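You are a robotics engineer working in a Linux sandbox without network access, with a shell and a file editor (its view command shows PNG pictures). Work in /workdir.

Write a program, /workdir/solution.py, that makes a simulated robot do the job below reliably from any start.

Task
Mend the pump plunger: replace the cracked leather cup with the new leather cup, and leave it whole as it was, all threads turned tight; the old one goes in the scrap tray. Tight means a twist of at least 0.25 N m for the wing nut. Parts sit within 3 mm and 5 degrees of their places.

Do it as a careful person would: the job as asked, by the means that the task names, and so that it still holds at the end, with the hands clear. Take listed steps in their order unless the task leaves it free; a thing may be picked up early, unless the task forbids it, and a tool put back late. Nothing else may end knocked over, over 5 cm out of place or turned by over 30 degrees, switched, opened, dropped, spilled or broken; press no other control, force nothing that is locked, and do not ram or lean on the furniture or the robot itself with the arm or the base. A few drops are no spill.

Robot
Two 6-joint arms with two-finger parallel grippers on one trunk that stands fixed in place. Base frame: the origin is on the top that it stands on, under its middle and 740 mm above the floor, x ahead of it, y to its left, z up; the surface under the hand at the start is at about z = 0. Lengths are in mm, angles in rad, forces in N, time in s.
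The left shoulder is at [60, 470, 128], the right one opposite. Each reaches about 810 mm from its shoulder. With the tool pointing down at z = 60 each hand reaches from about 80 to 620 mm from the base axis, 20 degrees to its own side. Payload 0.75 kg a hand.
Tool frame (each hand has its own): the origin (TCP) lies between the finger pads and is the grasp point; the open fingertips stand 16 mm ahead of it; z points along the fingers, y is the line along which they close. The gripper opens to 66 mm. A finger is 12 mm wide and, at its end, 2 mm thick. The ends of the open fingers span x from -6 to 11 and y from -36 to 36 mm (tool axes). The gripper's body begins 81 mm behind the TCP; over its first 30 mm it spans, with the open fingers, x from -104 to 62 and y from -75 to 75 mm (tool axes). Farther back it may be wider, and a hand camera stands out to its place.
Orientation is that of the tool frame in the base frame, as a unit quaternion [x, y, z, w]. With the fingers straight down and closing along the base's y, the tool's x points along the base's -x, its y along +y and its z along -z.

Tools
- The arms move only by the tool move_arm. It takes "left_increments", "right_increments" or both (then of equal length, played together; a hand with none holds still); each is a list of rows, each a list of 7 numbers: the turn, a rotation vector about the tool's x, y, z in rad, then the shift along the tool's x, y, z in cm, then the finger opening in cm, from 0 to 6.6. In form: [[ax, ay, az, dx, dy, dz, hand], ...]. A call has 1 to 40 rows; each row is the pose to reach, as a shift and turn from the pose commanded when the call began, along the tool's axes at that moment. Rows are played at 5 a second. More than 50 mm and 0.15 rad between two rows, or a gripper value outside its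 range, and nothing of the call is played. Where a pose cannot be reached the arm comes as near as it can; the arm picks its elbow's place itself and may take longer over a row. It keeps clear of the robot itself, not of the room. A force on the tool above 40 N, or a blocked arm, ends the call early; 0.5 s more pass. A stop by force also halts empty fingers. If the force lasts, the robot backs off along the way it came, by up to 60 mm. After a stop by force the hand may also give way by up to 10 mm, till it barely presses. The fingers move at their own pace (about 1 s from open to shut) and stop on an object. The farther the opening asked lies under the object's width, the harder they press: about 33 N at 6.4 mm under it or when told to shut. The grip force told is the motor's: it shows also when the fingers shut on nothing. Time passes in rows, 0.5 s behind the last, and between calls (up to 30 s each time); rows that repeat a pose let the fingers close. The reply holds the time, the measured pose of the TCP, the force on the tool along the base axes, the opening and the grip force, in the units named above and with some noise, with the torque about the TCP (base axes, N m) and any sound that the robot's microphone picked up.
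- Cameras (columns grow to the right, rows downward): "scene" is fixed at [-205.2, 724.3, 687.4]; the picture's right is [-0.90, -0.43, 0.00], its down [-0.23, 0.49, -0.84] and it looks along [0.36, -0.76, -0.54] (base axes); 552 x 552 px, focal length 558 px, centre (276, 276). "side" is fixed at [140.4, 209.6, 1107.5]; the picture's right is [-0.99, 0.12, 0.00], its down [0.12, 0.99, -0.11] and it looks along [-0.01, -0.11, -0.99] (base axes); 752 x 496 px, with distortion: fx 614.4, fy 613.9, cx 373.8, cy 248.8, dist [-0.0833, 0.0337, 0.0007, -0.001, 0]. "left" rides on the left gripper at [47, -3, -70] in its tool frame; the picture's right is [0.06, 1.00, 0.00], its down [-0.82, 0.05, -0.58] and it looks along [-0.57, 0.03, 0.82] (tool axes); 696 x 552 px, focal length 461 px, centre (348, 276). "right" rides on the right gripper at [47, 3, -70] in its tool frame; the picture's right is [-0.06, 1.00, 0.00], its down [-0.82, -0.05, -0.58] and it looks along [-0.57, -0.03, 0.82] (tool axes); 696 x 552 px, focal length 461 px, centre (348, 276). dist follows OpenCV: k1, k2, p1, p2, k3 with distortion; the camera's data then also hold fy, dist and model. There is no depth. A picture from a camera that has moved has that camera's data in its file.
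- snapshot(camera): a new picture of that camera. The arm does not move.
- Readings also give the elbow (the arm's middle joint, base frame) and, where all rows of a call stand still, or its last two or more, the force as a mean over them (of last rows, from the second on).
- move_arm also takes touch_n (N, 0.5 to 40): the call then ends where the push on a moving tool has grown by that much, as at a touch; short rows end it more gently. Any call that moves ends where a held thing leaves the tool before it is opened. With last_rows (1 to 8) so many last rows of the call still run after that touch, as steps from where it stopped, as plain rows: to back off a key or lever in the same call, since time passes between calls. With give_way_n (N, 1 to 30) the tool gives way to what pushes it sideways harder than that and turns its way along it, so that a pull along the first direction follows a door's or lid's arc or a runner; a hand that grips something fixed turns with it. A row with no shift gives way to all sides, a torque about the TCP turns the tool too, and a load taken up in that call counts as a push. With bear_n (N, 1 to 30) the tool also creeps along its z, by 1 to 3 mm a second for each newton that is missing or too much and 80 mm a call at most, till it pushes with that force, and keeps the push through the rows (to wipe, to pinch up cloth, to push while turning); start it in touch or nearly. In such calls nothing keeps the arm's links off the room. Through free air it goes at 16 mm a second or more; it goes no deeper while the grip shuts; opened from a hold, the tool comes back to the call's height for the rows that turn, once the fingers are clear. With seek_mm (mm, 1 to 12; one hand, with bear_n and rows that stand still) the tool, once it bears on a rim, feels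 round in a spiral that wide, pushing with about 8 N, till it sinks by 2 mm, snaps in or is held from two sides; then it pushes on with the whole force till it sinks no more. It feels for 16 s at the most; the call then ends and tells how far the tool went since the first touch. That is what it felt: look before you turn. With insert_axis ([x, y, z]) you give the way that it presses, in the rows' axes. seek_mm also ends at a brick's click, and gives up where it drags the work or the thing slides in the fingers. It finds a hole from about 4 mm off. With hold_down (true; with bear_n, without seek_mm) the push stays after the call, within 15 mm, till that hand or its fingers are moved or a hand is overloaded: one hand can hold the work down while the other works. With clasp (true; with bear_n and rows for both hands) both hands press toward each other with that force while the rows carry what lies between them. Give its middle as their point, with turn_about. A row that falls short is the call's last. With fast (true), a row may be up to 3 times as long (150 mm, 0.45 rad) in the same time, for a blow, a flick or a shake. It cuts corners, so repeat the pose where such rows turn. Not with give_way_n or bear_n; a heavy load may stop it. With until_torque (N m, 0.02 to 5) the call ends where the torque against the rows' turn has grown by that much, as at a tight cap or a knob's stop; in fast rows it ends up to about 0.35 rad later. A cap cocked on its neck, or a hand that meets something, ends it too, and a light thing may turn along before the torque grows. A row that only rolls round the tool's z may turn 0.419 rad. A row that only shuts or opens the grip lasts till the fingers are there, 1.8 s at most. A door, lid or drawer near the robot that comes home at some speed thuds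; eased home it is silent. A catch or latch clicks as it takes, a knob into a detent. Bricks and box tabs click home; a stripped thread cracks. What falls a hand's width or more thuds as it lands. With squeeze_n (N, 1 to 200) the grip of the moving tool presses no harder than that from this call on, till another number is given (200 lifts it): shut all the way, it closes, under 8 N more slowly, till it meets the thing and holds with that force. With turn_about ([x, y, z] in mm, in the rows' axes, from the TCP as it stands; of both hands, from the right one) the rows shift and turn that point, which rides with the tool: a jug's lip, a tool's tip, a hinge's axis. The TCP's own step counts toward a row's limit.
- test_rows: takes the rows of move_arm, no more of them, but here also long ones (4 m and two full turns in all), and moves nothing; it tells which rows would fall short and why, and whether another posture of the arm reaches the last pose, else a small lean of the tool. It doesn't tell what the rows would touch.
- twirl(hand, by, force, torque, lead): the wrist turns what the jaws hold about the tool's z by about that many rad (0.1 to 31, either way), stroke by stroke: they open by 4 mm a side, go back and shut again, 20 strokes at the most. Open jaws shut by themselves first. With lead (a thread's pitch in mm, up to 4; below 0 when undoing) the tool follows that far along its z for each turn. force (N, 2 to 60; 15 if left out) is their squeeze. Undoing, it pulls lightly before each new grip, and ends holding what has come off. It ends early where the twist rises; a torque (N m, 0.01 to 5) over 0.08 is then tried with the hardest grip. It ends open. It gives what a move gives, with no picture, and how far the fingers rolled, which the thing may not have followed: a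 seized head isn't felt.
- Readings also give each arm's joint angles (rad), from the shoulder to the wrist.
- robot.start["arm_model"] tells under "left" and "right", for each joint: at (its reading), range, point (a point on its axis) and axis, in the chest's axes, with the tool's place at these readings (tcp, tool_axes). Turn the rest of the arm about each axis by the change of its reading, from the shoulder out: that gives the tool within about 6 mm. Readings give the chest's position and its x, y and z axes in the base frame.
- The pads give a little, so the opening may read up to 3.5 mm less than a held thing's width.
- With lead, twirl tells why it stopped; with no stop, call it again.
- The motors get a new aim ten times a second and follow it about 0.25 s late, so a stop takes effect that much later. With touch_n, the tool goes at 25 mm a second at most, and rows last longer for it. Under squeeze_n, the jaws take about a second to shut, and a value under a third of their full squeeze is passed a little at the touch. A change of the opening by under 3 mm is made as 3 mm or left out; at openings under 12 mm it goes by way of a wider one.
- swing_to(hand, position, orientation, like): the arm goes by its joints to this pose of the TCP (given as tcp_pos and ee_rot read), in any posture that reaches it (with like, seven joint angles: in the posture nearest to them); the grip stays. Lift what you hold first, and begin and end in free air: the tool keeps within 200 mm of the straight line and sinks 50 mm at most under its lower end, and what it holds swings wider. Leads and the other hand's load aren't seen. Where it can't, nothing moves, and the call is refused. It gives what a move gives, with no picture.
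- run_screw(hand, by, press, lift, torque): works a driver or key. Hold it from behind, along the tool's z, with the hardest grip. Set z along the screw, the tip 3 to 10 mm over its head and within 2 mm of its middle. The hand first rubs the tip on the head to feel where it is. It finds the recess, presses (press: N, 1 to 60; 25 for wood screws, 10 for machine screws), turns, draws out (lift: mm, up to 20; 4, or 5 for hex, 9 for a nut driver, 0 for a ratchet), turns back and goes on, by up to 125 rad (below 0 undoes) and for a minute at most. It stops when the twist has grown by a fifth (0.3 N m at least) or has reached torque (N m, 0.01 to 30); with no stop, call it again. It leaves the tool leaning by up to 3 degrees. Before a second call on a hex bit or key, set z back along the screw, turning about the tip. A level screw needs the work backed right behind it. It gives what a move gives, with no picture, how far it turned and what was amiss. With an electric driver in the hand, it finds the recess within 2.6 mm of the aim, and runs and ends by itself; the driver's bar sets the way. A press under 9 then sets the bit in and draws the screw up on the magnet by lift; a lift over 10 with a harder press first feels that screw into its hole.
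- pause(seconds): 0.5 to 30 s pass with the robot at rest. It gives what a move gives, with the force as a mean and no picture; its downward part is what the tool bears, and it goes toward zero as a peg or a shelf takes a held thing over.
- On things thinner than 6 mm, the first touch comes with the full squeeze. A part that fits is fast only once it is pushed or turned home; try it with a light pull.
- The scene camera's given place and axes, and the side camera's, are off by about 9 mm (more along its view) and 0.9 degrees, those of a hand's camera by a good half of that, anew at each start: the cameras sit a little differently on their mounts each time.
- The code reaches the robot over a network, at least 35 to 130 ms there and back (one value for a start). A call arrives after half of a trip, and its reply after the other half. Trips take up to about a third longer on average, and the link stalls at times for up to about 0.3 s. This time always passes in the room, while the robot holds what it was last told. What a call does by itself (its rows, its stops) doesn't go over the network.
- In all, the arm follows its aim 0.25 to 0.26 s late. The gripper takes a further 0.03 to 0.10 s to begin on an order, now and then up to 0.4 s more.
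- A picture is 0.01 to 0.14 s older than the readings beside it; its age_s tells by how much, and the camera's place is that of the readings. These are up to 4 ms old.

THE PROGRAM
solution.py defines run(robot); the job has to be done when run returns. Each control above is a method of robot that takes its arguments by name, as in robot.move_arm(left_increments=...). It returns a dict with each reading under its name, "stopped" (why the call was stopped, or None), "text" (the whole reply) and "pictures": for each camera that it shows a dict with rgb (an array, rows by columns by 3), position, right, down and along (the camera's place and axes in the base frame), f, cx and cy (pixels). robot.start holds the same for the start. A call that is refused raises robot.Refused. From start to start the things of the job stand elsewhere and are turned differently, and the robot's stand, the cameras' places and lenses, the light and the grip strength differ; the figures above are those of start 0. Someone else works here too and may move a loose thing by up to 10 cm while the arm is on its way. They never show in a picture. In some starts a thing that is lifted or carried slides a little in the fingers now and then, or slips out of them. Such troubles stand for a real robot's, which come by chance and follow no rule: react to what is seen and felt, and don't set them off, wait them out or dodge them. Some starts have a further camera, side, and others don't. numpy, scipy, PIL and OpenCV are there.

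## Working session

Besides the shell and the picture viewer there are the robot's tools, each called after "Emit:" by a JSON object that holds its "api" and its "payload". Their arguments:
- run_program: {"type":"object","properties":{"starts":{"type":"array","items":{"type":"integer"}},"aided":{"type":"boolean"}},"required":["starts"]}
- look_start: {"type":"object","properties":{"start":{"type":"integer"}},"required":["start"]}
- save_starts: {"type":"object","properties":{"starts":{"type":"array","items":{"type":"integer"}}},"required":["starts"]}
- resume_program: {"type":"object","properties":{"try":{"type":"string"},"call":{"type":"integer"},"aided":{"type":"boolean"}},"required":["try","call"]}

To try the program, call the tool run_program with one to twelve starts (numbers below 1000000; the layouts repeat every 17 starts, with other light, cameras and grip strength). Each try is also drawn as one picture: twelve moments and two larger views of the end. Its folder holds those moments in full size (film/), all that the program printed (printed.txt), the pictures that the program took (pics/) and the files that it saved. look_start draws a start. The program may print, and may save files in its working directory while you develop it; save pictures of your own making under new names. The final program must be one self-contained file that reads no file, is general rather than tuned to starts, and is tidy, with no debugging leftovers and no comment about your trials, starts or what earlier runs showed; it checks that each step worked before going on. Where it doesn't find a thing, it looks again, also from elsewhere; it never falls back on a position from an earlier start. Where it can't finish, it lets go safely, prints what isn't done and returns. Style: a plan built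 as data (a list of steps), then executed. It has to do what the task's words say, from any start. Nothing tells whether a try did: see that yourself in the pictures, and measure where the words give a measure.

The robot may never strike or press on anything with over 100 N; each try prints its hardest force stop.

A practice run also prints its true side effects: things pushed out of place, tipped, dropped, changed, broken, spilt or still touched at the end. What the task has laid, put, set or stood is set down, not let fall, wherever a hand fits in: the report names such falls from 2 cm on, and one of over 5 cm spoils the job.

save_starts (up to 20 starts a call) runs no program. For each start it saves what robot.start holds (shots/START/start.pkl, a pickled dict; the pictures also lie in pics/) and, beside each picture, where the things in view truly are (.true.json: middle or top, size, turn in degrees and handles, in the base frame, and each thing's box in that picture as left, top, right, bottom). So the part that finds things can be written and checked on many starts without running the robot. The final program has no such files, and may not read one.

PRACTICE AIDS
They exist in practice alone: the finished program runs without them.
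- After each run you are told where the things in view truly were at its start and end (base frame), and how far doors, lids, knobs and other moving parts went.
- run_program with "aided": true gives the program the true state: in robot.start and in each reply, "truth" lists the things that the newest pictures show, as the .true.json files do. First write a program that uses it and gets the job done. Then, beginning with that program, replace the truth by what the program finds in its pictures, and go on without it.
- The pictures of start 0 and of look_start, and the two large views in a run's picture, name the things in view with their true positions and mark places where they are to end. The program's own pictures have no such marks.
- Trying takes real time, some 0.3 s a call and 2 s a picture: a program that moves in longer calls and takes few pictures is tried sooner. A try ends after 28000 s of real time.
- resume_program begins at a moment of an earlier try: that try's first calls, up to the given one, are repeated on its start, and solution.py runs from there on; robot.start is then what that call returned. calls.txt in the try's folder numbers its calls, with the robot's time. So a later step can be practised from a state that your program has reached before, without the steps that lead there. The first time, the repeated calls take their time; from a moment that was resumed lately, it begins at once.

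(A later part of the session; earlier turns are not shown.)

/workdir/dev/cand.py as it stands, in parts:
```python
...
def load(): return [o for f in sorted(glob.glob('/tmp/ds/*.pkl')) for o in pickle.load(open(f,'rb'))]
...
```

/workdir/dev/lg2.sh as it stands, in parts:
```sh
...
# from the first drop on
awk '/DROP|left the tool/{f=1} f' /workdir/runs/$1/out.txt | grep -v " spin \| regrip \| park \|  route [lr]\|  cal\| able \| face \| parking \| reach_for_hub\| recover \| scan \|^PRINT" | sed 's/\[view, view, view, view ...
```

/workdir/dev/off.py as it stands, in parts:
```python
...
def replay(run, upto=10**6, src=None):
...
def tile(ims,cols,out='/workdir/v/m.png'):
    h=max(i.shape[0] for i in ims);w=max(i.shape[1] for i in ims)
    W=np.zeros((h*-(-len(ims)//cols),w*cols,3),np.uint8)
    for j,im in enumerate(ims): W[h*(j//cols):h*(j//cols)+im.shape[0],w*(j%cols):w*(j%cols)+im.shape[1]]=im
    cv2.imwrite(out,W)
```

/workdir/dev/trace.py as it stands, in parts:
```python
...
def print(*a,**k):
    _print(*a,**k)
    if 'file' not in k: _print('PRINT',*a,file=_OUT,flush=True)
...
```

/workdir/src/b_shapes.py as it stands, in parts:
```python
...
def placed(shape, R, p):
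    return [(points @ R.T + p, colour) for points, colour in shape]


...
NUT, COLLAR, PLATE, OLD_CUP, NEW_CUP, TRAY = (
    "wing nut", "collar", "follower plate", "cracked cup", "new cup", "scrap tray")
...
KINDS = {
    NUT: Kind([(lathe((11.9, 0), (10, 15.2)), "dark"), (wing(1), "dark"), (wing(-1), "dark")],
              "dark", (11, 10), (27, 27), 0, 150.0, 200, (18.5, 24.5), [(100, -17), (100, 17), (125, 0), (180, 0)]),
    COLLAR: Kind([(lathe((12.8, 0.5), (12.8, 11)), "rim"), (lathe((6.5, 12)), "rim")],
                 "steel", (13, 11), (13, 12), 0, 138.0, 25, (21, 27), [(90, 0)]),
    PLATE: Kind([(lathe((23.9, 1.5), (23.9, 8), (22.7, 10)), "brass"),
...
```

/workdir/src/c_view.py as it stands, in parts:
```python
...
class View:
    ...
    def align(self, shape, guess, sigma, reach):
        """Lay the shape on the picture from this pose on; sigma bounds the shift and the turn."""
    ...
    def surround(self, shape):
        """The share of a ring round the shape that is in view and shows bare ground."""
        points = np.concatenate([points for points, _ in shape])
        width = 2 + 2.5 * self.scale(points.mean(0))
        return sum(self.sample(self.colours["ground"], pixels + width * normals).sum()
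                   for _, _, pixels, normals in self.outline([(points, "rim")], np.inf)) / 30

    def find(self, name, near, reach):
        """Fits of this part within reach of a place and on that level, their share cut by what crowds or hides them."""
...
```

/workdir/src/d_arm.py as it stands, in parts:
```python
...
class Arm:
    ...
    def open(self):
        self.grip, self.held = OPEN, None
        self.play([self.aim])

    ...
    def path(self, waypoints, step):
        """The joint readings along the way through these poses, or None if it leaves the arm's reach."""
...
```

```bash
cd /workdir; awk '/=== .* start the wing/{f=1} f' runs/027_start200/out.txt | cut -c1-230 | head -50; echo; echo ---------; awk '/left the/{f=1} f' runs/027_start211/out.txt | cut -c1-230 | head -50
```

```text
=== #262 start the wing nut on its thread t=394.4
#262-262 able [[ 243.53 -256.14  185.  ]] -> [R]  
#262-262 able [[ 289.96 -448.93   18.5 ]] -> [R]  
#262-262 park [L] -> None [300.8 470.1 324.6] roll -0.00 F[ 0.  0. -1.] Mz -0.03 op 66.0 
#263 test_rows t=None every row is in reach
#263   route right via [ 340. -334.  325.] to [ 290. -449.   62.] roll -0.00 lean 0.00 gaps 29..19..19 stretch 0.44
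#264 hover Pose([ 290.  -448.9   17.6] yaw 185 lean 0.00) rank 0 gap 67
#265 spot wing nut 0.26 -> Fit([ 289.9 -448.4   -0.9] yaw 28 tilt 0.0 sh 0.69)  | others [(305, -425, 105, 0.16)]
#265-273 reach_down [R, Pose([ 289.9 -448.4   17.6] yaw 185 lean 0.00)] -> None [ 289.8 -448.9   17.1] roll -0.00 F[ 1. -0.  3.] Mz 0.00 op 65.8 
#273-274 grip [R, wing nut, None] -> None [ 289.1 -449.    16.3] roll -0.00 F[-0.  1.  3.] Mz -0.01 op 21.3 
#274-275 lift [R, wing nut, Fit([ 289.9 -448.4   -0.9] yaw 28 tilt 0.0 sh 0.69)] -> None [ 289.1 -448.8   62.4] roll -0.01 F[ 1.  0. -5.] Mz 0.02 op 21.3 Fit([-0.9  0.  17.2] yaw 158 tilt 179.8 sh 1.00)
#276 test_rows t=None every row is in reach
#276   route right via [ 334. -321.  325.] to [ 225. -241.  212.] roll 1.49 lean 0.00 gaps 67..11..11 stretch 0.66
#278-278 sight_hold [view] -> None rod+[-18.1  13.  207.1] roll 1.50 F[1. 1. 2.] Mz 0.00 op 21.3 Fit([-1.3  0.1 17.5] yaw 157 tilt 178.7 sh 0.77)
#278   cal right n 9 pts 99/99 med 0.39 moved [ 0.08  0.11 -0.1 ]  [ 0.02 -0.28  0.04 -1.11 -0.77  2.38]
#275-288 put_on_stud [R, 1.57, 3.50] -> None rod+[  2.9   0.4 179.6] roll 1.58 F[ 1. -0. 14.] Mz 0.02 op 21.3 
#288-289 spin [-3.14] -> None rod+[  5.1  -0.9 178.7] roll -1.56 F[ 3. -0. 12.] Mz 0.04 op 21.3 
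#289-290 thread_holds [R] -> False rod+[  4.8  -0.6 187.1] roll -1.56 F[-0.  0. -4.] Mz -0.02 op 21.3 
PRINT Trying to start the wing nut on its thread: the wing nut has not taken the thread.
#290-291 recover [] -> None  
#291-291 able [[ 243.53 -256.14  185.  ]] -> [R]  
#292 test_rows t=None right hand would fall short: row 25, 26 (row 25: joint 6 at its end (1 is at the shoulder); short by 2.0 mm and 1.693 rad; another posture of the arm reaches the last pose)
#293 test_rows t=None right hand would fall short: row 27, 28, 29, 30 (row 27: joint 6 at its end (1 is at the shoulder); short by 2.0 mm and 1.693 rad; another posture of the arm reaches the last pose)
#294 test_rows t=None right hand would fall short: row 25, 26 (row 25: joint 6 at its end (1 is at the shoulder); short by 2.0 mm and 1.693 rad; another posture of the arm reaches the last pose)
#295 test_rows t=None right hand would fall short: row 27, 28, 29, 30 (row 27: joint 6 at its end (1 is at the shoulder); short by 3.0 mm and 1.693 rad; another posture of the arm reaches the last pose)
#296 test_rows t=None right hand would fall short: row 25, 26 (row 25: joint 6 at its end (1 is at the shoulder); short by 3.0 mm and 1.693 rad; another posture of the arm reaches the last pose)
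#296   route NONE right Pose([ 225.3 -240.5  212. ] yaw -41 lean 0.00)
#291-296 put_on_stud [R, 1.57, 3.50] TROUBLE the right arm has no way to [ 225. -241.  212.]
PRINT Trying to start the wing nut on its thread: the right arm has no way to [ 225. -241.  212.].
#296-296 recover [] -> None  
#296-296 able [[ 243.53 -256.14  185.  ]] -> [R]  
#297 test_rows t=None right hand would fall short: row 25, 26 (row 25: joint 6 at its end (1 is at the shoulder); short by 2.0 mm and 1.693 rad; another posture of the arm reaches the last pose)
#298 test_rows t=None right hand would fall short: row 27, 28, 29, 30 (row 27: joint 6 at its end (1 is at the shoulder); short by 2.0 mm and 1.693 rad; another posture of the arm reaches the last pose)
#299 test_rows t=None right hand would fall short: row 25, 26 (row 25: joint 6 at its end (1 is at the shoulder); short by 2.0 mm and 1.693 rad; another posture of the arm reaches the last pose)
#300 test_rows t=None right hand would fall short: row 27, 28, 29, 30 (row 27: joint 6 at its end (1 is at the shoulder); short by 3.0 mm and 1.693 rad; another posture of the arm reaches the last pose)
#301 test_rows t=None right hand would fall short: row 25, 26 (row 25: joint 6 at its end (1 is at the shoulder); short by 3.0 mm and 1.693 rad; another posture of the arm reaches the last pose)
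#301   route NONE right Pose([ 225.3 -240.5  212. ] yaw -41 lean 0.00)
#296-301 put_on_stud [R, 1.57, 3.50] TROUBLE the right arm has no way to [ 225. -241.  212.]
PRINT Trying to start the wing nut on its thread: the right arm has no way to [ 225. -241.  212.].
#301-301 recover [] -> None  
#301-301 able [[ 243.53 -256.14  185.  ]] -> [R]  
#302 test_rows t=None right hand would fall short: row 25, 26 (row 25: joint 6 at its end (1 is at the shoulder); short by 2.0 mm and 1.693 rad; another posture of the arm reaches the last pose)
#303 test_rows t=None right hand would fall short: row 27, 28, 29, 30 (row 27: joint 6 at its end (1 is at the shoulder); short by 2.0 mm and 1.693 rad; another posture of the arm reaches the last pose)
#304 test_rows t=None right hand would fall short: row 25, 26 (row 25: joint 6 at its end (1 is at the shoulder); short by 2.0 mm and 1.693 rad; another posture of the arm reaches the last pose)
#305 test_rows t=None right hand would fall short: row 27, 28, 29, 30 (row 27: joint 6 at its end (1 is at the shoulder); short by 3.0 mm and 1.693 rad; another posture of the arm reaches the last pose)
#306 test_rows t=None right hand would fall short: row 25, 26 (row 25: joint 6 at its end (1 is at the shoulder); short by 3.0 mm and 1.693 rad; another posture of the arm reaches the last pose)
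#306   route NONE right Pose([ 225.3 -240.5  212. ] yaw -41 lean 0.00)
#301-306 put_on_stud [R, 1.57, 3.50] TROUBLE the right arm has no way to [ 225. -241.  212.]
PRINT Trying to start the wing nut on its thread: the right arm has no way to [ 225. -241.  212.].
#306-306 recover [] -> None  

---------
#79 move_arm t=130.9 heard: thud, thud|stopped in row 6 (right hand): the held thing left the tool; the commanded pose is now the measured one
#77-79 set_down [R, [300. -80.   0.]] TROUBLE the wing nut left the fingers
PRINT Trying to lay the wing nut aside: the wing nut left the fingers.
#81 test_rows t=None every row is in reach
#81   route right via [197. -75. 220.] to [178. -32. 212.] roll 0.00 lean 0.00 gaps 74..9..9 stretch 0.88
#83   cal right n 7 pts 93/94 med 0.36 moved [-0.01  0.26 -0.03]  [ 0.17  0.46 -1.05  1.95  0.64  2.74]
#80-83 shows_on_rod [R, wing nut] -> False rod+[ -1.2 -10.3 219.7] roll 0.01 F[2. 2. 3.] Mz 0.01 op 66.0 
#79-83 recover [] -> None  
#83-83 park [L] -> None [300.7 469.7 324.6] roll 0.00 F[ 0.  0. -0.] Mz 0.02 op 66.0 
#84 test_rows t=None every row is in reach
#84   route right via [200. -76. 325.] to [ 220. -120.  325.] roll 2.50 lean 0.00 gaps 36..36..88 stretch 0.91
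#87 test_rows t=None every row is in reach
#87   route right via [ 220. -118.  325.] to [ 220. -120.  325.] roll 1.25 lean 0.00 gaps 87..87..88 stretch 0.91
#90 test_rows t=None every row is in reach
#90   route right via [ 220. -118.  325.] to [ 220. -120.  325.] roll 0.00 lean 0.00 gaps 88..88..88 stretch 0.91
#93 test_rows t=None every row is in reach
#93   route right via [ 220. -119.  325.] to [ 220. -120.  325.] roll -1.25 lean 0.00 gaps 87..87..88 stretch 0.91
#96 test_rows t=None every row is in reach
#96   route right via [ 220. -119.  325.] to [ 220. -120.  325.] roll -2.50 lean 0.00 gaps 88..88..88 stretch 0.91
#83-98 scan [[ 216.69 -117.92    0.  ]] -> [view, view, view, view]  
#98 spot wing nut 0.47 -> None  | others [(320, -140, 99, 0.36), (308, -137, 0, 0.31)]
#100 spot wing nut 0.47 -> None  | others [(320, -140, 99, 0.36), (86, -267, 0, 0.32)]
#100-100 park [L] -> None [300.7 469.7 324.6] roll 0.00 F[ 0.  0. -0.] Mz 0.02 op 66.0 
#101 test_rows t=None every row is in reach
#101   route right via [ 241. -120.  325.] to [ 260. -120.  325.] roll -2.50 lean 0.00 gaps 88..83..83 stretch 0.93
#104 test_rows t=None every row is in reach
#104   route right via [ 260. -119.  325.] to [ 260. -120.  325.] roll -1.25 lean 0.00 gaps 82..82..83 stretch 0.93
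#107 test_rows t=None every row is in reach
#107   route right via [ 260. -120.  325.] to [ 260. -120.  325.] roll 0.00 lean 0.00 gaps 83..83..83 stretch 0.93
#110 test_rows t=None every row is in reach
#110   route right via [ 260. -119.  325.] to [ 260. -120.  325.] roll 1.25 lean 0.00 gaps 82..82..83 stretch 0.93
#113 test_rows t=None every row is in reach
#113   route right via [ 261. -120.  325.] to [ 260. -120.  325.] roll 2.50 lean 0.00 gaps 82..82..83 stretch 0.93
#100-115 scan [[ 260. -120.    0.]] -> [view, view, view, view]  
#115 spot wing nut 0.4 -> None  | others [(298, -129, 101, 0.39), (320, -140, 99, 0.36)]
#115-115 park [L] -> None [300.7 469.7 324.6] roll 0.00 F[ 0.  0. -0.] Mz 0.02 op 66.0 
#116 test_rows t=None every row is in reach
#116   route right via [ 260. -220.  325.] to [ 260. -320.  325.] roll 2.50 lean 0.00 gaps 82..67..67 stretch 0.77
#119 test_rows t=None every row is in reach
#119   route right via [ 259. -321.  325.] to [ 260. -320.  325.] roll 1.25 lean 0.00 gaps 65..65..67 stretch 0.77
#122 test_rows t=None every row is in reach
#122   route right via [ 260. -320.  325.] to [ 260. -320.  325.] roll 0.00 lean 0.00 gaps 67..66..67 stretch 0.77
#125 test_rows t=None every row is in reach
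#125   route right via [ 260. -320.  325.] to [ 260. -320.  325.] roll -1.25 lean 0.00 gaps 67..67..67 stretch 0.77
#128 test_rows t=None every row is in reach
#128   route right via [ 260. -320.  325.] to [ 260. -320.  325.] roll -2.50 lean 0.00 gaps 67..67..67 stretch 0.77
#115-130 scan [[ 260. -330.    0.]] -> [view, view, view, view]  
#130 spot wing nut 0.35 -> Fit([ 310.6 -136.7   -0.3] yaw 45 tilt 0.0 sh 0.54)  | others [(86, -267, 0, 0.32), (93, -262, 123, 0.29)]
#130-130 able [[ 310.61 -136.74   18.5 ]] -> [R]  
#130-130 park [L] -> None [300.7 469.7 324.6] roll 0.00 F[ 0.  0. -0.] Mz 0.02 op 66.0 
```

```bash
cd /workdir && grep -n "NONE\|would fall" runs/027_start211/out.txt | cut -c1-230 | head -12; awk '/^#130 spot/{f=1} f' runs/027_start211/out.txt | grep -v "every row" | cut -c1-230 | head -40; grep -h "would fall" runs/027_*/out.txt | sed 's/.*would fall short: //; s/row [0-9, ]*//; s/row [0-9]*//' | sed 's/[0-9.]* mm/X mm/' | sort | uniq -c | sort -rn | head -20
python3 - <<'E'
import pickle,glob,numpy as np
for f in sorted(glob.glob('/workdir/runs/027_*/rec.pkl')):
    rec=pickle.load(open(f,'rb'))
    for i,(n,kw,r) in enumerate(rec):
        if n in('move_arm','test_rows'):
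            rows=np.array(kw.get('left_increments') or kw.get('right_increments'))
            if len(rows)>1 and np.linalg.norm(np.diff(rows[:,:3],axis=0),axis=1).max()>2 and i<420:
                print(f[-20:-8],i,n,'short' in r['text'],end='; ')
    print()
E
```

```text
256:#247 test_rows t=None right hand would fall short: row 26 (row 26: the arm would meet the robot's body; short by 21.0 mm and 0.0 rad; no clear posture reaches the last pose from here; it does with the tool turned by [-0.07, -0
257:#248 test_rows t=None right hand would fall short: row 26 (row 26: the arm would meet the robot's body; short by 20.0 mm and 0.0 rad; no clear posture reaches the last pose from here; it does with the tool turned by [-0.07, -0
258:#249 test_rows t=None right hand would fall short: row 26 (row 26: the arm would meet the robot's body; short by 21.0 mm and 0.0 rad; no clear posture reaches the last pose from here; it does with the tool turned by [-0.07, -0
259:#250 test_rows t=None right hand would fall short: row 26 (row 26: the arm would meet the robot's body; short by 22.0 mm and 0.0 rad; no clear posture reaches the last pose from here; it does with the tool turned by [-0.07, -0
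260:#250   route NONE right Pose([  75. -280.   62.] yaw 17 lean -0.60)
261:#251 test_rows t=None right hand would fall short: row 20 (row 20: the arm would meet the robot's body; short by 19.0 mm and 0.0 rad; no clear posture reaches the last pose from here; it does with the tool turned by [-0.192, -
262:#252 test_rows t=None right hand would fall short: row 20 (row 20: the arm would meet the robot's body; short by 19.0 mm and 0.0 rad; no clear posture reaches the last pose from here; it does with the tool turned by [-0.192, -
263:#253 test_rows t=None right hand would fall short: row 20 (row 20: the arm would meet the robot's body; short by 19.0 mm and 0.0 rad; no clear posture reaches the last pose from here; it does with the tool turned by [-0.192, -
264:#254 test_rows t=None right hand would fall short: row 20 (row 20: the arm would meet the robot's body; short by 19.0 mm and 0.0 rad; no clear posture reaches the last pose from here; it does with the tool turned by [-0.192, -
265:#254   route NONE right Pose([  73.9 -280.3   62. ] yaw -163 lean 0.60)
323:#321 test_rows t=None right hand would fall short: row 19 (row 19: joint 6 at its end (1 is at the shoulder); short by 10.0 mm and 3.491 rad; another posture of the arm reaches the last pose)
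324:#322 test_rows t=None right hand would fall short: row 19 (row 19: joint 6 at its end (1 is at the shoulder); short by 13.0 mm and 3.491 rad; another posture of the arm reaches the last pose)
#130 spot wing nut 0.35 -> Fit([ 310.6 -136.7   -0.3] yaw 45 tilt 0.0 sh 0.54)  | others [(86, -267, 0, 0.32), (93, -262, 123, 0.29)]
#130-130 able [[ 310.61 -136.74   18.5 ]] -> [R]  
#130-130 park [L] -> None [300.7 469.7 324.6] roll 0.00 F[ 0.  0. -0.] Mz 0.02 op 66.0 
#131   route right via [ 285. -229.  325.] to [ 311. -137.   62.] roll -0.54 lean 0.00 gaps 66..19..19 stretch 0.72
#132 hover Pose([ 310.6 -136.7   18.2] yaw 202 lean 0.00) rank 0 gap 3
#133 spot wing nut 0.26 -> None  | others [(311, -136, 0, 0.15), (324, -121, 0, 0.09)]
#133-133 park [L] -> None [300.7 469.7 324.6] roll 0.00 F[ 0.  0. -0.] Mz 0.02 op 66.0 
#134   route right via [ 266. -128.  325.] to [ 220. -120.  325.] roll -2.50 lean 0.00 gaps 43..43..88 stretch 0.91
#137   route right via [ 220. -119.  325.] to [ 220. -120.  325.] roll -1.25 lean 0.00 gaps 88..88..88 stretch 0.91
#140   route right via [ 220. -120.  325.] to [ 220. -120.  325.] roll 0.00 lean 0.00 gaps 88..88..88 stretch 0.91
#143   route right via [ 220. -120.  325.] to [ 220. -120.  325.] roll 1.25 lean 0.00 gaps 88..88..88 stretch 0.91
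#146   route right via [ 220. -120.  325.] to [ 220. -120.  325.] roll 2.50 lean 0.00 gaps 88..88..88 stretch 0.91
#133-148 scan [[ 216.69 -117.92    0.  ]] -> [view, view, view, view]  
#148 spot wing nut 0.47 -> None  | others [(88, -278, 0, 0.29), (302, -126, 96, 0.28)]
#150 spot wing nut 0.47 -> Fit([ 316.  -138.     0.1] yaw 31 tilt 0.0 sh 0.51)  | others [(75, -257, 180, 0.32), (88, -278, 0, 0.29)]
#150-150 able [[ 315.99 -138.05   18.5 ]] -> [R]  
#150-150 park [L] -> None [300.7 469.7 324.6] roll 0.00 F[ 0.  0. -0.] Mz 0.02 op 66.0 
#151   route right via [ 268. -128.  324.] to [ 316. -138.   62.] roll 0.01 lean 0.00 gaps 88..19..19 stretch 0.73
#152 hover Pose([ 316.  -138.    18.6] yaw 233 lean 0.00) rank 0 gap 2
#153 spot wing nut 0.26 -> Fit([ 310.8 -135.6   -0.4] yaw 44 tilt 0.0 sh 0.28)  | others []
#153-153 able [[ 310.83 -135.63   18.5 ]] -> [R]  
#153-153 park [L] -> None [300.7 469.7 324.6] roll 0.00 F[ 0.  0. -0.] Mz 0.02 op 66.0 
#154   route right via [ 313. -137.   63.] to [ 311. -136.   62.] roll -0.55 lean 0.00 gaps 19..19..19 stretch 0.72
#155 hover Pose([ 310.8 -135.6   18.1] yaw 202 lean 0.00) rank 0 gap 2
#156 spot wing nut 0.26 -> None  | others [(311, -136, 0, 0.09), (295, -152, 0, 0.06)]
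#156-156 park [L] -> None [300.7 469.7 324.6] roll 0.00 F[ 0.  0. -0.] Mz 0.02 op 66.0 
#157   route right via [ 265. -128.  325.] to [ 220. -120.  325.] roll -2.50 lean 0.00 gaps 41..41..88 stretch 0.91
#160   route right via [ 220. -120.  325.] to [ 220. -120.  325.] roll -1.25 lean 0.00 gaps 88..88..88 stretch 0.91
#163   route right via [ 220. -120.  325.] to [ 220. -120.  325.] roll 0.00 lean 0.00 gaps 88..88..88 stretch 0.91
#166   route right via [ 220. -120.  326.] to [ 220. -120.  325.] roll 1.25 lean 0.00 gaps 88..88..88 stretch 0.91
#169   route right via [ 220. -120.  325.] to [ 220. -120.  325.] roll 2.50 lean 0.00 gaps 88..88..88 stretch 0.91
#156-171 scan [[ 216.69 -117.92    0.  ]] -> [view, view, view, view]  
#171 spot wing nut 0.47 -> None  | others [(88, -278, 0, 0.26), (87, -269, 0, 0.24)]
#173 spot wing nut 0.47 -> None  | others [(74, -258, 180, 0.3), (320, -128, 123, 0.28)]
#173-173 park [L] -> None [300.7 469.7 324.6] roll 0.00 F[ 0.  0. -0.] Mz 0.02 op 66.0 
#174   route right via [ 239. -120.  325.] to [ 260. -120.  325.] roll 2.50 lean 0.00 gaps 88..83..83 stretch 0.93
#177   route right via [ 260. -120.  325.] to [ 260. -120.  325.] roll 1.25 lean 0.00 gaps 83..83..83 stretch 0.93
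#180   route right via [ 260. -119.  326.] to [ 260. -120.  325.] roll 0.00 lean 0.00 gaps 82..82..83 stretch 0.93
#183   route right via [ 260. -120.  325.] to [ 260. -120.  325.] roll -1.25 lean 0.00 gaps 83..83..83 stretch 0.93
#186   route right via [ 260. -119.  325.] to [ 260. -120.  325.] roll -2.50 lean 0.00 gaps 82..82..83 stretch 0.93
     45 (: joint 6 at its end (1 is at the shoulder); short by X mm and 1.693 rad; another posture of the arm reaches the last pose)
     22 (: joint 6 at its end (1 is at the shoulder); short by X mm and 3.491 rad; another posture of the arm reaches the last pose)
      8 (: joint 6 at its end (1 is at the shoulder); short by X mm and 2.391 rad; another posture of the arm reaches the last pose)
      8 (: joint 6 at its end (1 is at the shoulder); short by X mm and 2.164 rad; another posture of the arm reaches the last pose)
      5 (: joint 6 at its end (1 is at the shoulder); short by X mm and 2.129 rad; another posture of the arm reaches the last pose)
      4 (: the arm would meet the robot's body; short by X mm and 0.0 rad; no clear posture reaches the last pose from here; it does with the tool turned by [-0.192, -0.07, -0.157] rad about the base axes)
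      4 (: the arm would meet the robot's body; short by X mm and 0.0 rad; no clear posture reaches the last pose from here; it does with the tool turned by [-0.07, -0.227, -0.105] rad about the base axes)
      4 (: joint 6 at its end (1 is at the shoulder); short by X mm and 3.334 rad; another posture of the arm reaches the last pose)
      4 (: joint 6 at its end (1 is at the shoulder); short by X mm and 2.496 rad; another posture of the arm reaches the last pose)
      3 (: joint 6 at its end (1 is at the shoulder); short by X mm and 2.426 rad; another posture of the arm reaches the last pose)
      2 (: joint 6 at its end (1 is at the shoulder); short by X mm and 2.705 rad; another posture of the arm reaches the last pose)
      2 (: joint 6 at its end (1 is at the shoulder); short by X mm and 2.635 rad; another posture of the arm reaches the last pose)
      2 (: joint 6 at its end (1 is at the shoulder); short by X mm and 2.618 rad; another posture of the arm reaches the last pose)
      1 (: the arm would meet the robot's body; short by X mm and 0.244 rad; another posture of the arm reaches the last pose)
      1 (: the arm would meet the robot's body; short by X mm and 0.122 rad; no clear posture reaches the last pose from here; it does with the tool turned by [-0.105, 0.244, 0.052] rad about 
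      1 (: the arm would meet the robot's body; short by X mm and 0.0 rad; no clear posture reaches the last pose from here; it does with the tool turned by [0.105, 0.244, 0.0] rad about the base axes)
      1 (: joint 6 at its end (1 is at the shoulder); short by X mm and 2.723 rad; another posture of the arm reaches the last pose)
      1 (: joint 6 at its end (1 is at the shoulder); short by X mm and 2.688 rad; another posture of the arm reaches the last pose)
      1 (: joint 6 at its end (1 is at the shoulder); short by X mm and 2.112 rad; another posture of the arm reaches the last pose)
027_start200 292 test_rows True; 027_start200 293 test_rows True; 027_start200 294 test_rows True; 027_start200 295 test_rows True; 027_start200 296 test_rows True; 027_start200 297 test_rows True; 027_start200 298 test_rows True; 027_start200 299 test_rows True; 027_start200 300 test_rows True; 027_start200 301 test_rows True; 027_start200 302 test_rows True; 027_start200 303 test_rows True; 027_start200 304 test_rows True; 027_start200 305 test_rows True; 027_start200 306 test_rows True; 027_start200 307 test_rows True; 027_start200 308 test_rows True; 027_start200 309 test_rows True; 027_start200 310 test_rows True; 027_start200 311 test_rows True; 027_start200 312 test_rows True; 027_start200 313 test_rows True; 027_start200 314 test_rows True; 027_start200 315 test_rows True; 027_start200 316 test_rows True; 027_start200 317 test_rows True; 027_start200 318 test_rows True; 027_start200 319 test_rows True; 027_start200 320 test_rows True; 027_start200 321 test_rows True; 027_start200 322 test_rows True; 027_start200 323 test_rows True; 027_start200 324 test_rows True; 027_start200 325 test_rows True; 027_start200 326 test_rows True; 027_start200 327 test_rows True; 027_start200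 328 test_rows True; 027_start200 329 test_rows True; 027_start200 330 test_rows True; 027_start200 331 test_rows True; 027_start200 332 test_rows True; 027_start200 333 test_rows True; 027_start200 334 test_rows True; 027_start200 335 test_rows True; 027_start200 336 test_rows True; 


027_start203 288 test_rows True; 027_start203 289 test_rows True; 027_start203 290 test_rows True; 027_start203 291 test_rows True; 027_start203 292 test_rows True; 027_start203 293 test_rows True; 027_start203 322 test_rows True; 027_start203 323 test_rows True; 027_start203 324 test_rows True; 027_start203 325 test_rows True; 027_start203 326 test_rows True; 027_start203 327 test_rows True; 027_start203 328 test_rows True; 027_start203 329 test_rows True; 027_start203 330 test_rows True; 027_start203 331 test_rows True; 027_start203 332 test_rows True; 027_start203 333 test_rows True; 027_start203 334 test_rows True; 027_start203 335 test_rows True; 027_start203 336 test_rows True; 027_start203 337 test_rows True; 027_start203 338 test_rows True; 027_start203 339 test_rows True; 027_start203 340 test_rows True; 027_start203 341 test_rows True; 027_start203 342 test_rows True; 027_start203 343 test_rows True; 027_start203 344 test_rows True; 027_start203 345 test_rows True; 




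027_start208 37 move_arm False; 
027_start209 327 test_rows True; 027_start209 397 test_rows True; 027_start209 398 test_rows True; 027_start209 399 test_rows True; 027_start209 400 test_rows True; 027_start209 401 test_rows True; 027_start209 402 test_rows True; 027_start209 403 test_rows True; 027_start209 404 test_rows True; 

027_start211 321 test_rows True; 027_start211 322 test_rows True; 
```

```bash
cd /workdir && python3 dev/pm.py 027_start211 2 0.8 133 153 156 95 && awk '/^#156-171/{f=1} f' runs/027_start211/out.txt | grep "spot\|hover\|TROUBLE" | cut -c1-200 | head -40
```

```text
#171 spot wing nut 0.47 -> None  | others [(88, -278, 0, 0.26), (87, -269, 0, 0.24)]
#173 spot wing nut 0.47 -> None  | others [(74, -258, 180, 0.3), (320, -128, 123, 0.28)]
#188 spot wing nut 0.4 -> None  | others [(74, -258, 180, 0.3), (320, -128, 123, 0.28)]
#203 spot wing nut 0.35 -> None  | others [(98, -272, 100, 0.32), (74, -258, 180, 0.3)]
#218 spot wing nut 0.32 -> None  | others [(98, -272, 100, 0.32), (74, -258, 180, 0.3)]
#244 spot wing nut 0.3 -> Fit([  98.7 -273.    13.3] yaw -77 tilt 99.6 sh 0.32)  | others [(74, -258, 180, 0.3), (308, -140, 0, 0.29)]
#257 hover Pose([  77.8 -279.2   16.1] yaw 17 lean -0.30) rank 2 gap 7
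#258 spot wing nut 0.26 -> None  | others [(22, -362, 97, 0.1)]
#273 spot wing nut 0.47 -> None  | others [(100, -274, 99, 0.21), (163, -426, 124, 0.18)]
#275 spot wing nut 0.47 -> None  | others [(60, -265, 0, 0.26), (100, -274, 99, 0.21)]
#290 spot wing nut 0.4 -> None  | others [(60, -265, 0, 0.26), (100, -274, 99, 0.21)]
#305 spot wing nut 0.35 -> None  | others [(310, -136, 0, 0.29), (98, -277, 99, 0.27)]
#320 spot wing nut 0.32 -> None  | others [(310, -136, 0, 0.29), (308, -140, 0, 0.28)]
#320-322 park [R] TROUBLE the right arm has no way to [ 230. -300.  325.]
#320-322 scan [[260. 120.   0.]] TROUBLE the right arm has no way to [ 230. -300.  325.]
#337 spot wing nut 0.47 -> None  | others [(17, 368, 125, 0.26), (88, -269, 0, 0.17)]
#339 spot wing nut 0.47 -> None  | others [(64, -261, 180, 0.35), (17, 368, 125, 0.26)]
#354 spot wing nut 0.4 -> None  | others [(64, -261, 180, 0.35), (17, 368, 125, 0.26)]
#369 spot wing nut 0.35 -> None  | others [(64, -261, 180, 0.35), (310, -136, 0, 0.28)]
#384 spot wing nut 0.32 -> Fit([  64.4 -261.6   26.4] yaw -0 tilt 180.0 sh 0.35)  | others [(310, -136, 0, 0.28), (308, -139, 0, 0.28)]
#386 hover Pose([  64.4 -256.    15.6] yaw 270 lean -0.60) rank 0 gap 1
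#387 spot wing nut 0.26 -> None  | others []
#402 spot wing nut 0.47 -> None  | others [(88, -278, 0, 0.24), (-118, 412, 124, 0.23)]
#404 spot wing nut 0.47 -> None  | others [(88, -278, 0, 0.24), (-118, 412, 124, 0.23)]
#419 spot wing nut 0.4 -> None  | others [(88, -278, 0, 0.24), (-118, 412, 124, 0.23)]
#434 spot wing nut 0.35 -> None  | others [(310, -136, 0, 0.33), (310, -136, 0, 0.28)]
#449 spot wing nut 0.32 -> Fit([ 310.9 -136.7   -0.3] yaw 44 tilt 0.0 sh 0.33)  | others [(95, 362, 127, 0.24), (88, -278, 0, 0.24)]
#455 hover Pose([ 310.9 -136.7   18.2] yaw 22 lean 0.00) rank 1 gap 3
#456 spot wing nut 0.26 -> None  | others [(310, -135, 0, 0.17)]
#471 spot wing nut 0.47 -> None  | others [(86, -265, 0, 0.23), (88, -278, 0, 0.23)]
#473 spot wing nut 0.47 -> None  | others [(60, -260, 101, 0.23), (86, -265, 0, 0.23)]
#488 spot wing nut 0.4 -> None  | others [(60, -260, 101, 0.23), (86, -265, 0, 0.23)]
#503 spot wing nut 0.35 -> None  | others [(310, -136, 0, 0.24), (60, -260, 101, 0.23)]
#518 spot wing nut 0.32 -> None  | others [(310, -136, 0, 0.24), (60, -260, 101, 0.23)]
#518-520 park [R] TROUBLE the right arm has no way to [ 230. -300.  325.]
#518-520 scan [[260. 120.   0.]] TROUBLE the right arm has no way to [ 230. -300.  325.]
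#535 spot wing nut 0.47 -> None  | others [(-111, 414, 125, 0.23), (88, -278, 0, 0.21)]
#537 spot wing nut 0.47 -> None  | others [(58, -264, 180, 0.25), (-111, 414, 125, 0.23)]
#552 spot wing nut 0.4 -> None  | others [(58, -264, 180, 0.25), (-111, 414, 125, 0.23)]
#567 spot wing nut 0.35 -> None  | others [(102, -278, 100, 0.27), (58, -264, 180, 0.25)]
```

View /workdir/v/m.png

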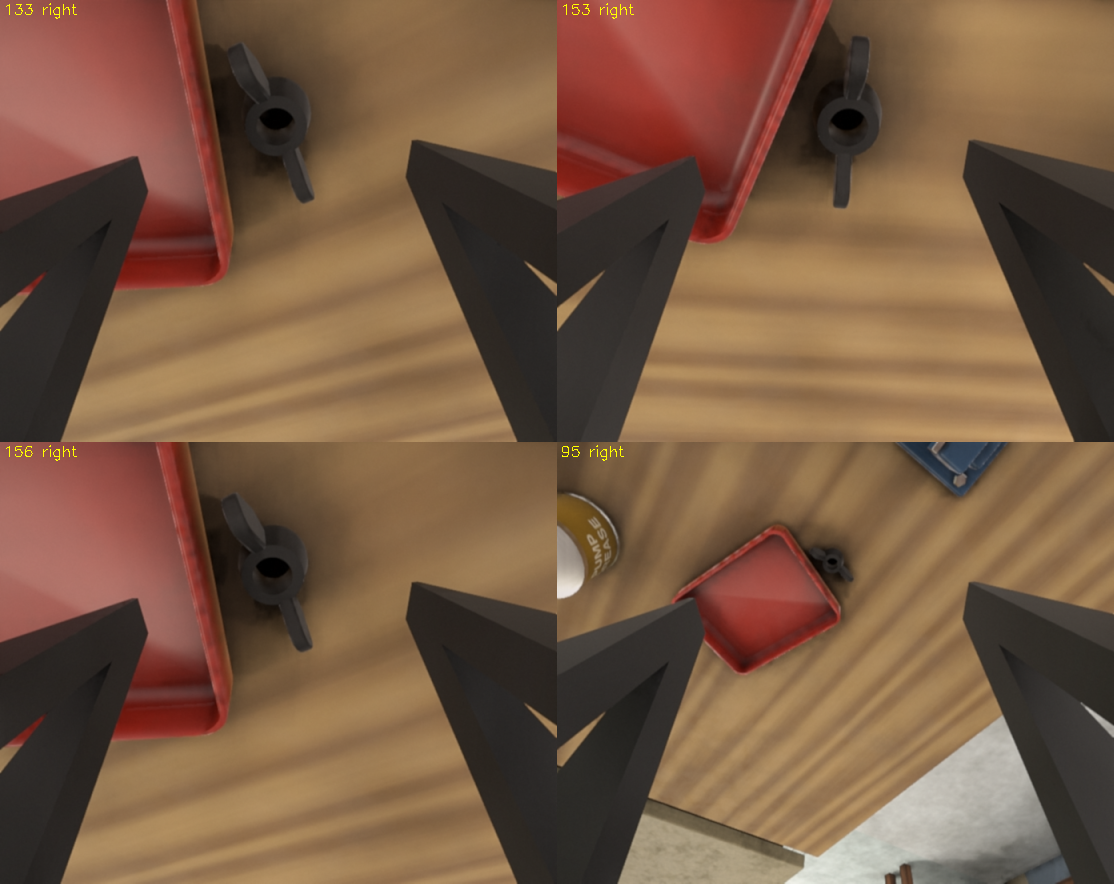

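```bash
cd /workdir && cat dev/off.py dev/cand4.py; cat dev/ds.py | head -60; ls /tmp/ds | head -50
```

```text
"""Replay a run offline with its own solution.py; gives namespace and the calibrated views by call number."""
import sys, os, pickle, numpy as np, cv2
class End(BaseException): pass
def replay(run, upto=10**6, src=None):
    d='/workdir/runs/%s/'%run; os.makedirs('/tmp/off',exist_ok=True); os.chdir('/tmp/off')
    ns={'__name__':'sol'}; exec(compile(open(src or d+'solution.py').read(),'sol','exec'),ns)
    ns['REPLAY']=(d+'rec.pkl',upto)
    class R:
        start=None
        class Refused(Exception): pass
        def __getattr__(s,n): raise End()
    views={}; arms={}; look=ns['Arm'].look
    def spy(self,*a,**k):
        v=look(self,*a,**k); views[self.robot.n]=v; v.arm=self; v.truth=dict(self.robot.truth); arms[self.side]=self; return v
    ns['Arm'].look=spy; ns['Spy'].save=lambda s:None
    try: ns['run'](R())
    except End: pass
    except Exception as e: print('ended by',repr(e))
    os.chdir('/workdir')
    return ns,views,arms
def draw(v,curves,box,s=3):
    im=cv2.resize(np.ascontiguousarray(v.rgb[box[1]:box[3],box[0]:box[2],::-1]),None,fx=s,fy=s,interpolation=cv2.INTER_CUBIC)
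    for c,col in curves:
        for px in (c if c.shape[1]==2 else v.project(c)):
            cv2.circle(im,tuple(np.round((px-box[:2]+.5)*s-.5).astype(int).tolist()),1,col,-1)
    return im
def tile(ims,cols,out='/workdir/v/m.png'):
    h=max(i.shape[0] for i in ims);w=max(i.shape[1] for i in ims)
    W=np.zeros((h*-(-len(ims)//cols),w*cols,3),np.uint8)
    for j,im in enumerate(ims): W[h*(j//cols):h*(j//cols)+im.shape[0],w*(j%cols):w*(j%cols)+im.shape[1]]=im
    cv2.imwrite(out,W)
import sys; sys.path.insert(0,'/workdir/dev')
from cand import *
D=load()
for o in D:
    if o['run']=='026_start24' and o['n']>108: o['truth']['wing nut']=dict(centre=[293,-4,13],tilt=180)
if len(sys.argv)>1 and sys.argv[1] in '01':
    pick,_=pickle.load(open('/tmp/cand_0.pkl','rb')); out=[]
    for i in sorted(pick)[int(sys.argv[1])::2]:
        v=view(ns,D[i]); near,reach=where(D[i])
        for name in KINDS: out+=[(i,name,tuple(f)) for f in v.find(name,near,reach)]
    pickle.dump(out,open('/tmp/c4_%s.pkl'%sys.argv[1],'wb')); sys.exit()
from off import tile
best={}
for i,name,f in sum((pickle.load(open('/tmp/c4_%d.pkl'%k,'rb')) for k in (0,1)),[]):
    f=Fit(*f); o=D[i]; t=o['truth'].get(TN[name]); c=f.p+f.R[:,2]*KINDS[name].bulk[1]/2
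    true=bool(t) and apart(c,t['centre'])<(28 if o['kind']=='fixed' else 22) and t['centre'][2]<30; tilt=np.arccos(f.R[2,2])/DEG
    v=Fit(*o['vise']); loc=(f.p-v.p)@v.R
    if not true and -76<loc[0]<86 and abs(loc[1])<51: continue
    r=dict(i=i,name=name,fit=f,true=true,k=klass(o),good=true and (abs(t['tilt']-tilt)<14 or name==COLLAR and abs(t['tilt']-180+tilt)<14),tilt=tilt,q=f.share)
    key=(i,name,true)
    if key not in best or r['q']>best[key]['q']: best[key]=r
for name in KINDS:
  for k in ('scan','fixed','hover'):
    S=[r for r in best.values() if r['name']==name and r['k']==k]
    T=sorted(r['q'] for r in S if r['true']); F=sorted((r['q'] for r in S if not r['true']),reverse=True)
    print(name,k,'T',len(T),np.round(T[:7],2),'med %.2f'%np.median(T),'wrong',sum(r['true'] and not r['good'] and r['q']>.4 for r in S),'F',np.round(F[:7],2))
def show(S):
    ims=[]
    for r in S:
        o=D[r['i']]; v=view(ns,o); c=v.project(r['fit'].p); h=int(max(30,45*v.scale(r['fit'].p))); M=np.float32([[90/h,0,90-c[0]*90/h],[0,90/h,90-c[1]*90/h]])
        im=cv2.warpAffine(np.ascontiguousarray(v.rgb[...,::-1]),M,(180,180),flags=cv2.INTER_CUBIC)
        for _,_,px,_ in v.outline(placed(KINDS[r['name']].shape,r['fit'].R,r['fit'].p)):
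            for p in px@M[:,:2].T+M[:,2]: im[int(np.clip(p[1],0,179)),int(np.clip(p[0],0,179))]=(0,255,0)
        t=o['truth'].get(TN[r['name']],{})
        cv2.putText(im,'%s %.0f %.2f'%(r['name'][:6],r['tilt'],r['q']),(2,10),0,.4,(0,255,255),1); cv2.putText(im,'%s %d t%s'%(o['run'][:3]+o['run'][9:],o['n'],t.get('tilt')),(2,176),0,.4,(0,255,255),1); ims.append(im)
    return ims
Q=lambda r:r['q']
F=sorted((r for r in best.values() if not r['true']),key=Q,reverse=True)[:10]
T=sorted((r for r in best.values() if r['true'] and r['q']<.47),key=Q,reverse=True)[:20]
W=[r for r in best.values() if r['true'] and not r['good'] and Q(r)>.4][:10]
tile(show(F)+show(T)+show(W),10)
"""Collect calibrated views with the truth at that time -> /tmp/ds/<run>.pkl"""
import sys, os, pickle, numpy as np, cv2
sys.path.insert(0,'/workdir/dev')
class End(BaseException): pass
def pack(o):
    if 'view' in o:
        v=o.pop('view'); o.update(png=cv2.imencode('.png',v.rgb)[1],lens=dict(v.lens.__dict__),pose=v.pose,hidden=cv2.imencode('.png',v.hidden)[1])
def collect(run):
    d='/workdir/runs/%s/'%run; t='/tmp/off%d'%os.getpid(); os.makedirs(t,exist_ok=True); os.chdir(t)
    ns={'__name__':'sol'}; exec(compile(open(d+'solution.py').read(),'sol','exec'),ns)
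    ns['REPLAY']=(d+'rec.pkl',330 if run=='026_start22' else 10**6); ns['_print']=lambda *a,**k:None
    class R:
        start=None
        class Refused(Exception): pass
        def __getattr__(s,n): raise End()
    out=[]; look=ns['Arm'].look; fixed=ns['Job'].fixed_views
    def keep(v,kind,held=None):
        j=ns['_J'][0]
        for o in out[:-8]: pack(o)
        out.append(dict(run=run,n=j.robot.n,kind=kind,view=v,held=held,truth=dict(j.robot.truth),vise=j.vise and tuple(j.vise),stack=list(j.stack)))
    def spy(self,*a,**k):
        v=look(self,*a,**k)
        if len(self.sightings)>=3: keep(v,'hand',self.held)
        return v
    def spy2(self):
        vs=fixed(self)
        for v in vs: keep(v,'fixed')
        return vs
    ns['Arm'].look=spy; ns['Job'].fixed_views=spy2; ns['Spy'].save=lambda s:None
    try: ns['run'](R())
    except End: pass
    except Exception as e: print(run,'ended by',repr(e))
    for o in out: pack(o)
    os.makedirs('/tmp/ds',exist_ok=True); pickle.dump(out,open('/tmp/ds/%s.pkl'%run,'wb')); print(run,len(out),flush=True)
def source():
    ns={'__name__':'new'}; import glob
    exec(compile(''.join(open(f).read() for f in sorted(glob.glob('/workdir/src/*.py'))),'new','exec'),ns); return ns
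def view(ns,o):
    v=ns['View'].__new__(ns['View']); v.rgb=cv2.imdecode(o['png'],1); v.lens=ns['Lens'].__new__(ns['Lens']); v.lens.__dict__.update(o['lens'])
    v.pose=o['pose']; v.size=np.array(v.rgb.shape[1::-1]); v.hidden=cv2.imdecode(o['hidden'],0); return v
if __name__=='__main__':
    for r in sys.argv[1:]: collect(r)
017_start3.pkl
018_start4.pkl
019_start1.pkl
019_start10.pkl
019_start12.pkl
019_start16.pkl
019_start5.pkl
019_start6.pkl
019_start7.pkl
019_start8.pkl
024_start11.pkl
024_start14.pkl
024_start15.pkl
024_start2.pkl
026_start17.pkl
026_start18.pkl
026_start19.pkl
026_start20.pkl
026_start21.pkl
026_start22.pkl
026_start23.pkl
026_start24.pkl
```

```bash
cd /workdir && cat dev/cand.py | head -40; cat > /tmp/a.py <<'E'
import sys; sys.path.insert(0,'/workdir/dev')
from off import *
ns,views,arms=replay('027_start211',160)
globals().update({k:v for k,v in ns.items() if k in 'KINDS NUT placed lies at_height'.split()})
ims=[]
for n in (95,133,153,156):
    v=views[n]
    fits=list(v.find(NUT,np.array([311,-136,0.]),60))
    for f in fits[:1]:
        sh=placed(KINDS[NUT].shape,f.R,f.p)
        g=v.align(KINDS[NUT].shape,f,[1,1,1,0,0,.01],4)
        print(n,f.p.round(1),'q %.2f outline %.2f surround %.2f'%(f.share,g.share,v.surround(sh)))
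    c=v.colours; im=np.dstack([c['dark'],c['wood'],c['red']])*255
    ims.append((0.6*im+0.4*v.rgb[...,::-1]).astype(np.uint8)[:400,100:600])
    if n==133:
        for px in [(275,130),(280,170),(290,220),(320,220),(400,120),(450,130),(320,60),(372,150),(300,90),(255,150)]: print(px,v.rgb[px[1],px[0]])
tile(ims,2)
E
python3 /tmp/a.py
```

```text
"""All candidate fits with features -> /tmp/cand_<k>.pkl"""
import sys,glob,pickle,numpy as np,cv2,time
sys.path.insert(0,'/workdir/dev')
from ds import *
ns=source(); globals().update({k:v for k,v in ns.items() if not k.startswith('__')})
TN={NUT:'wing nut',COLLAR:'spacer collar',PLATE:'follower plate',OLD_CUP:'cracked leather cup',NEW_CUP:'new leather cup'}
def load(): return [o for f in sorted(glob.glob('/tmp/ds/*.pkl')) for o in pickle.load(open(f,'rb'))]
def klass(o): return 'fixed' if o['kind']=='fixed' else 'held' if o['held'] else 'scan' if o['pose'][1][2]>330 else 'hover' if o['pose'][1][2]<175 else 'rod'
def where(o):
    if o['kind']=='fixed': return MIDDLE,550
    R,p=o['pose']; d=R[:,2]-UP*.5; return p-d*p[2]/d[2],(380 if klass(o)=='scan' else 120)
def cover(v,name,fit):
    m=np.zeros(v.hidden.shape,np.uint8)
    for pts,_ in placed(KINDS[name].shape,fit.R,fit.p): cv2.fillConvexPoly(m,np.round(cv2.convexHull(v.project(pts).astype(np.float32))*16).astype(np.int32),1,shift=4)
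    d=cv2.distanceTransform(1-m,cv2.DIST_L2,3); s=v.scale(fit.p); vis=v.hidden==0
    inner=(m>0)&vis; ring=(d>1.5+.5*s)&(d<2.5+4*s)&vis
    if inner.sum()<10 or ring.sum()<10: return 0,0,0,0
    g=v.colours['ground']; return 1-g[inner].mean(),v.colours[KINDS[name].colour][inner].mean(),g[ring].mean(),inner.sum()/m.sum()
if __name__=='__main__':
    k=int(sys.argv[1]); D=load(); rng=np.random.default_rng(0); pick=[]
    for c,n in (('scan',150),('fixed',40),('hover',233)):
        I=[i for i,o in enumerate(D) if klass(o)==c]; pick+=list(rng.permutation(I)[:n])
    out=[]; t0=time.time()
    for i in sorted(pick)[k::2]:
        o=D[i]; v=view(ns,o); near,reach=where(o)
        for name,kind in KINDS.items():
            radius,height=kind.patch; grid=square_grid(near,reach+radius+30,radius/6)
            score=v.share(kind.colour,grid,height,0,radius)*v.share('ground',grid,0,1.25*radius+6,1.25*radius+20)
            for sc,place in peaks(score,grid,near,reach,2*radius,.12):
                for side in (None,*kind.sides):
                    sigma=[6,6,1,.04,.04,.2] if side else [6,6,1,0,0,.2*(name==NUT)]
                    G=lies(name,place,side)
                    if side and side[0]==180: G=G[:12 if name==NUT else 1]
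                    fit=v.match(kind.shape,G,sigma,radius/4+1)
                    out.append((i,name,side,sc,tuple(fit),cover(v,name,fit)))
    pickle.dump((pick,out),open('/tmp/cand_%d.pkl'%k,'wb')); print(len(out),time.time()-t0)
Trying to lay the wing nut aside: the wing nut left the fingers.
95 [ 299.  -135.6   13.6] q 0.33 outline 0.45 surround 0.72
133 [ 311.1 -136.2   -0.1] q 0.25 outline 0.34 surround 0.67
(275, 130) [27 19 14]
(280, 170) [34 24 17]
(290, 220) [49 36 25]
(320, 220) [57 43 28]
(400, 120) [91 71 51]
(450, 130) [122  93  64]
(320, 60) [77 59 42]
(372, 150) [47 44 41]
(300, 90) [52 47 45]
(255, 150) [103  43  36]
153 [ 310.8 -135.6   -0.4] q 0.44 outline 0.67 surround 0.67
156 [ 310.8 -136.4    1.3] q 0.18 outline 0.22 surround 0.57
```

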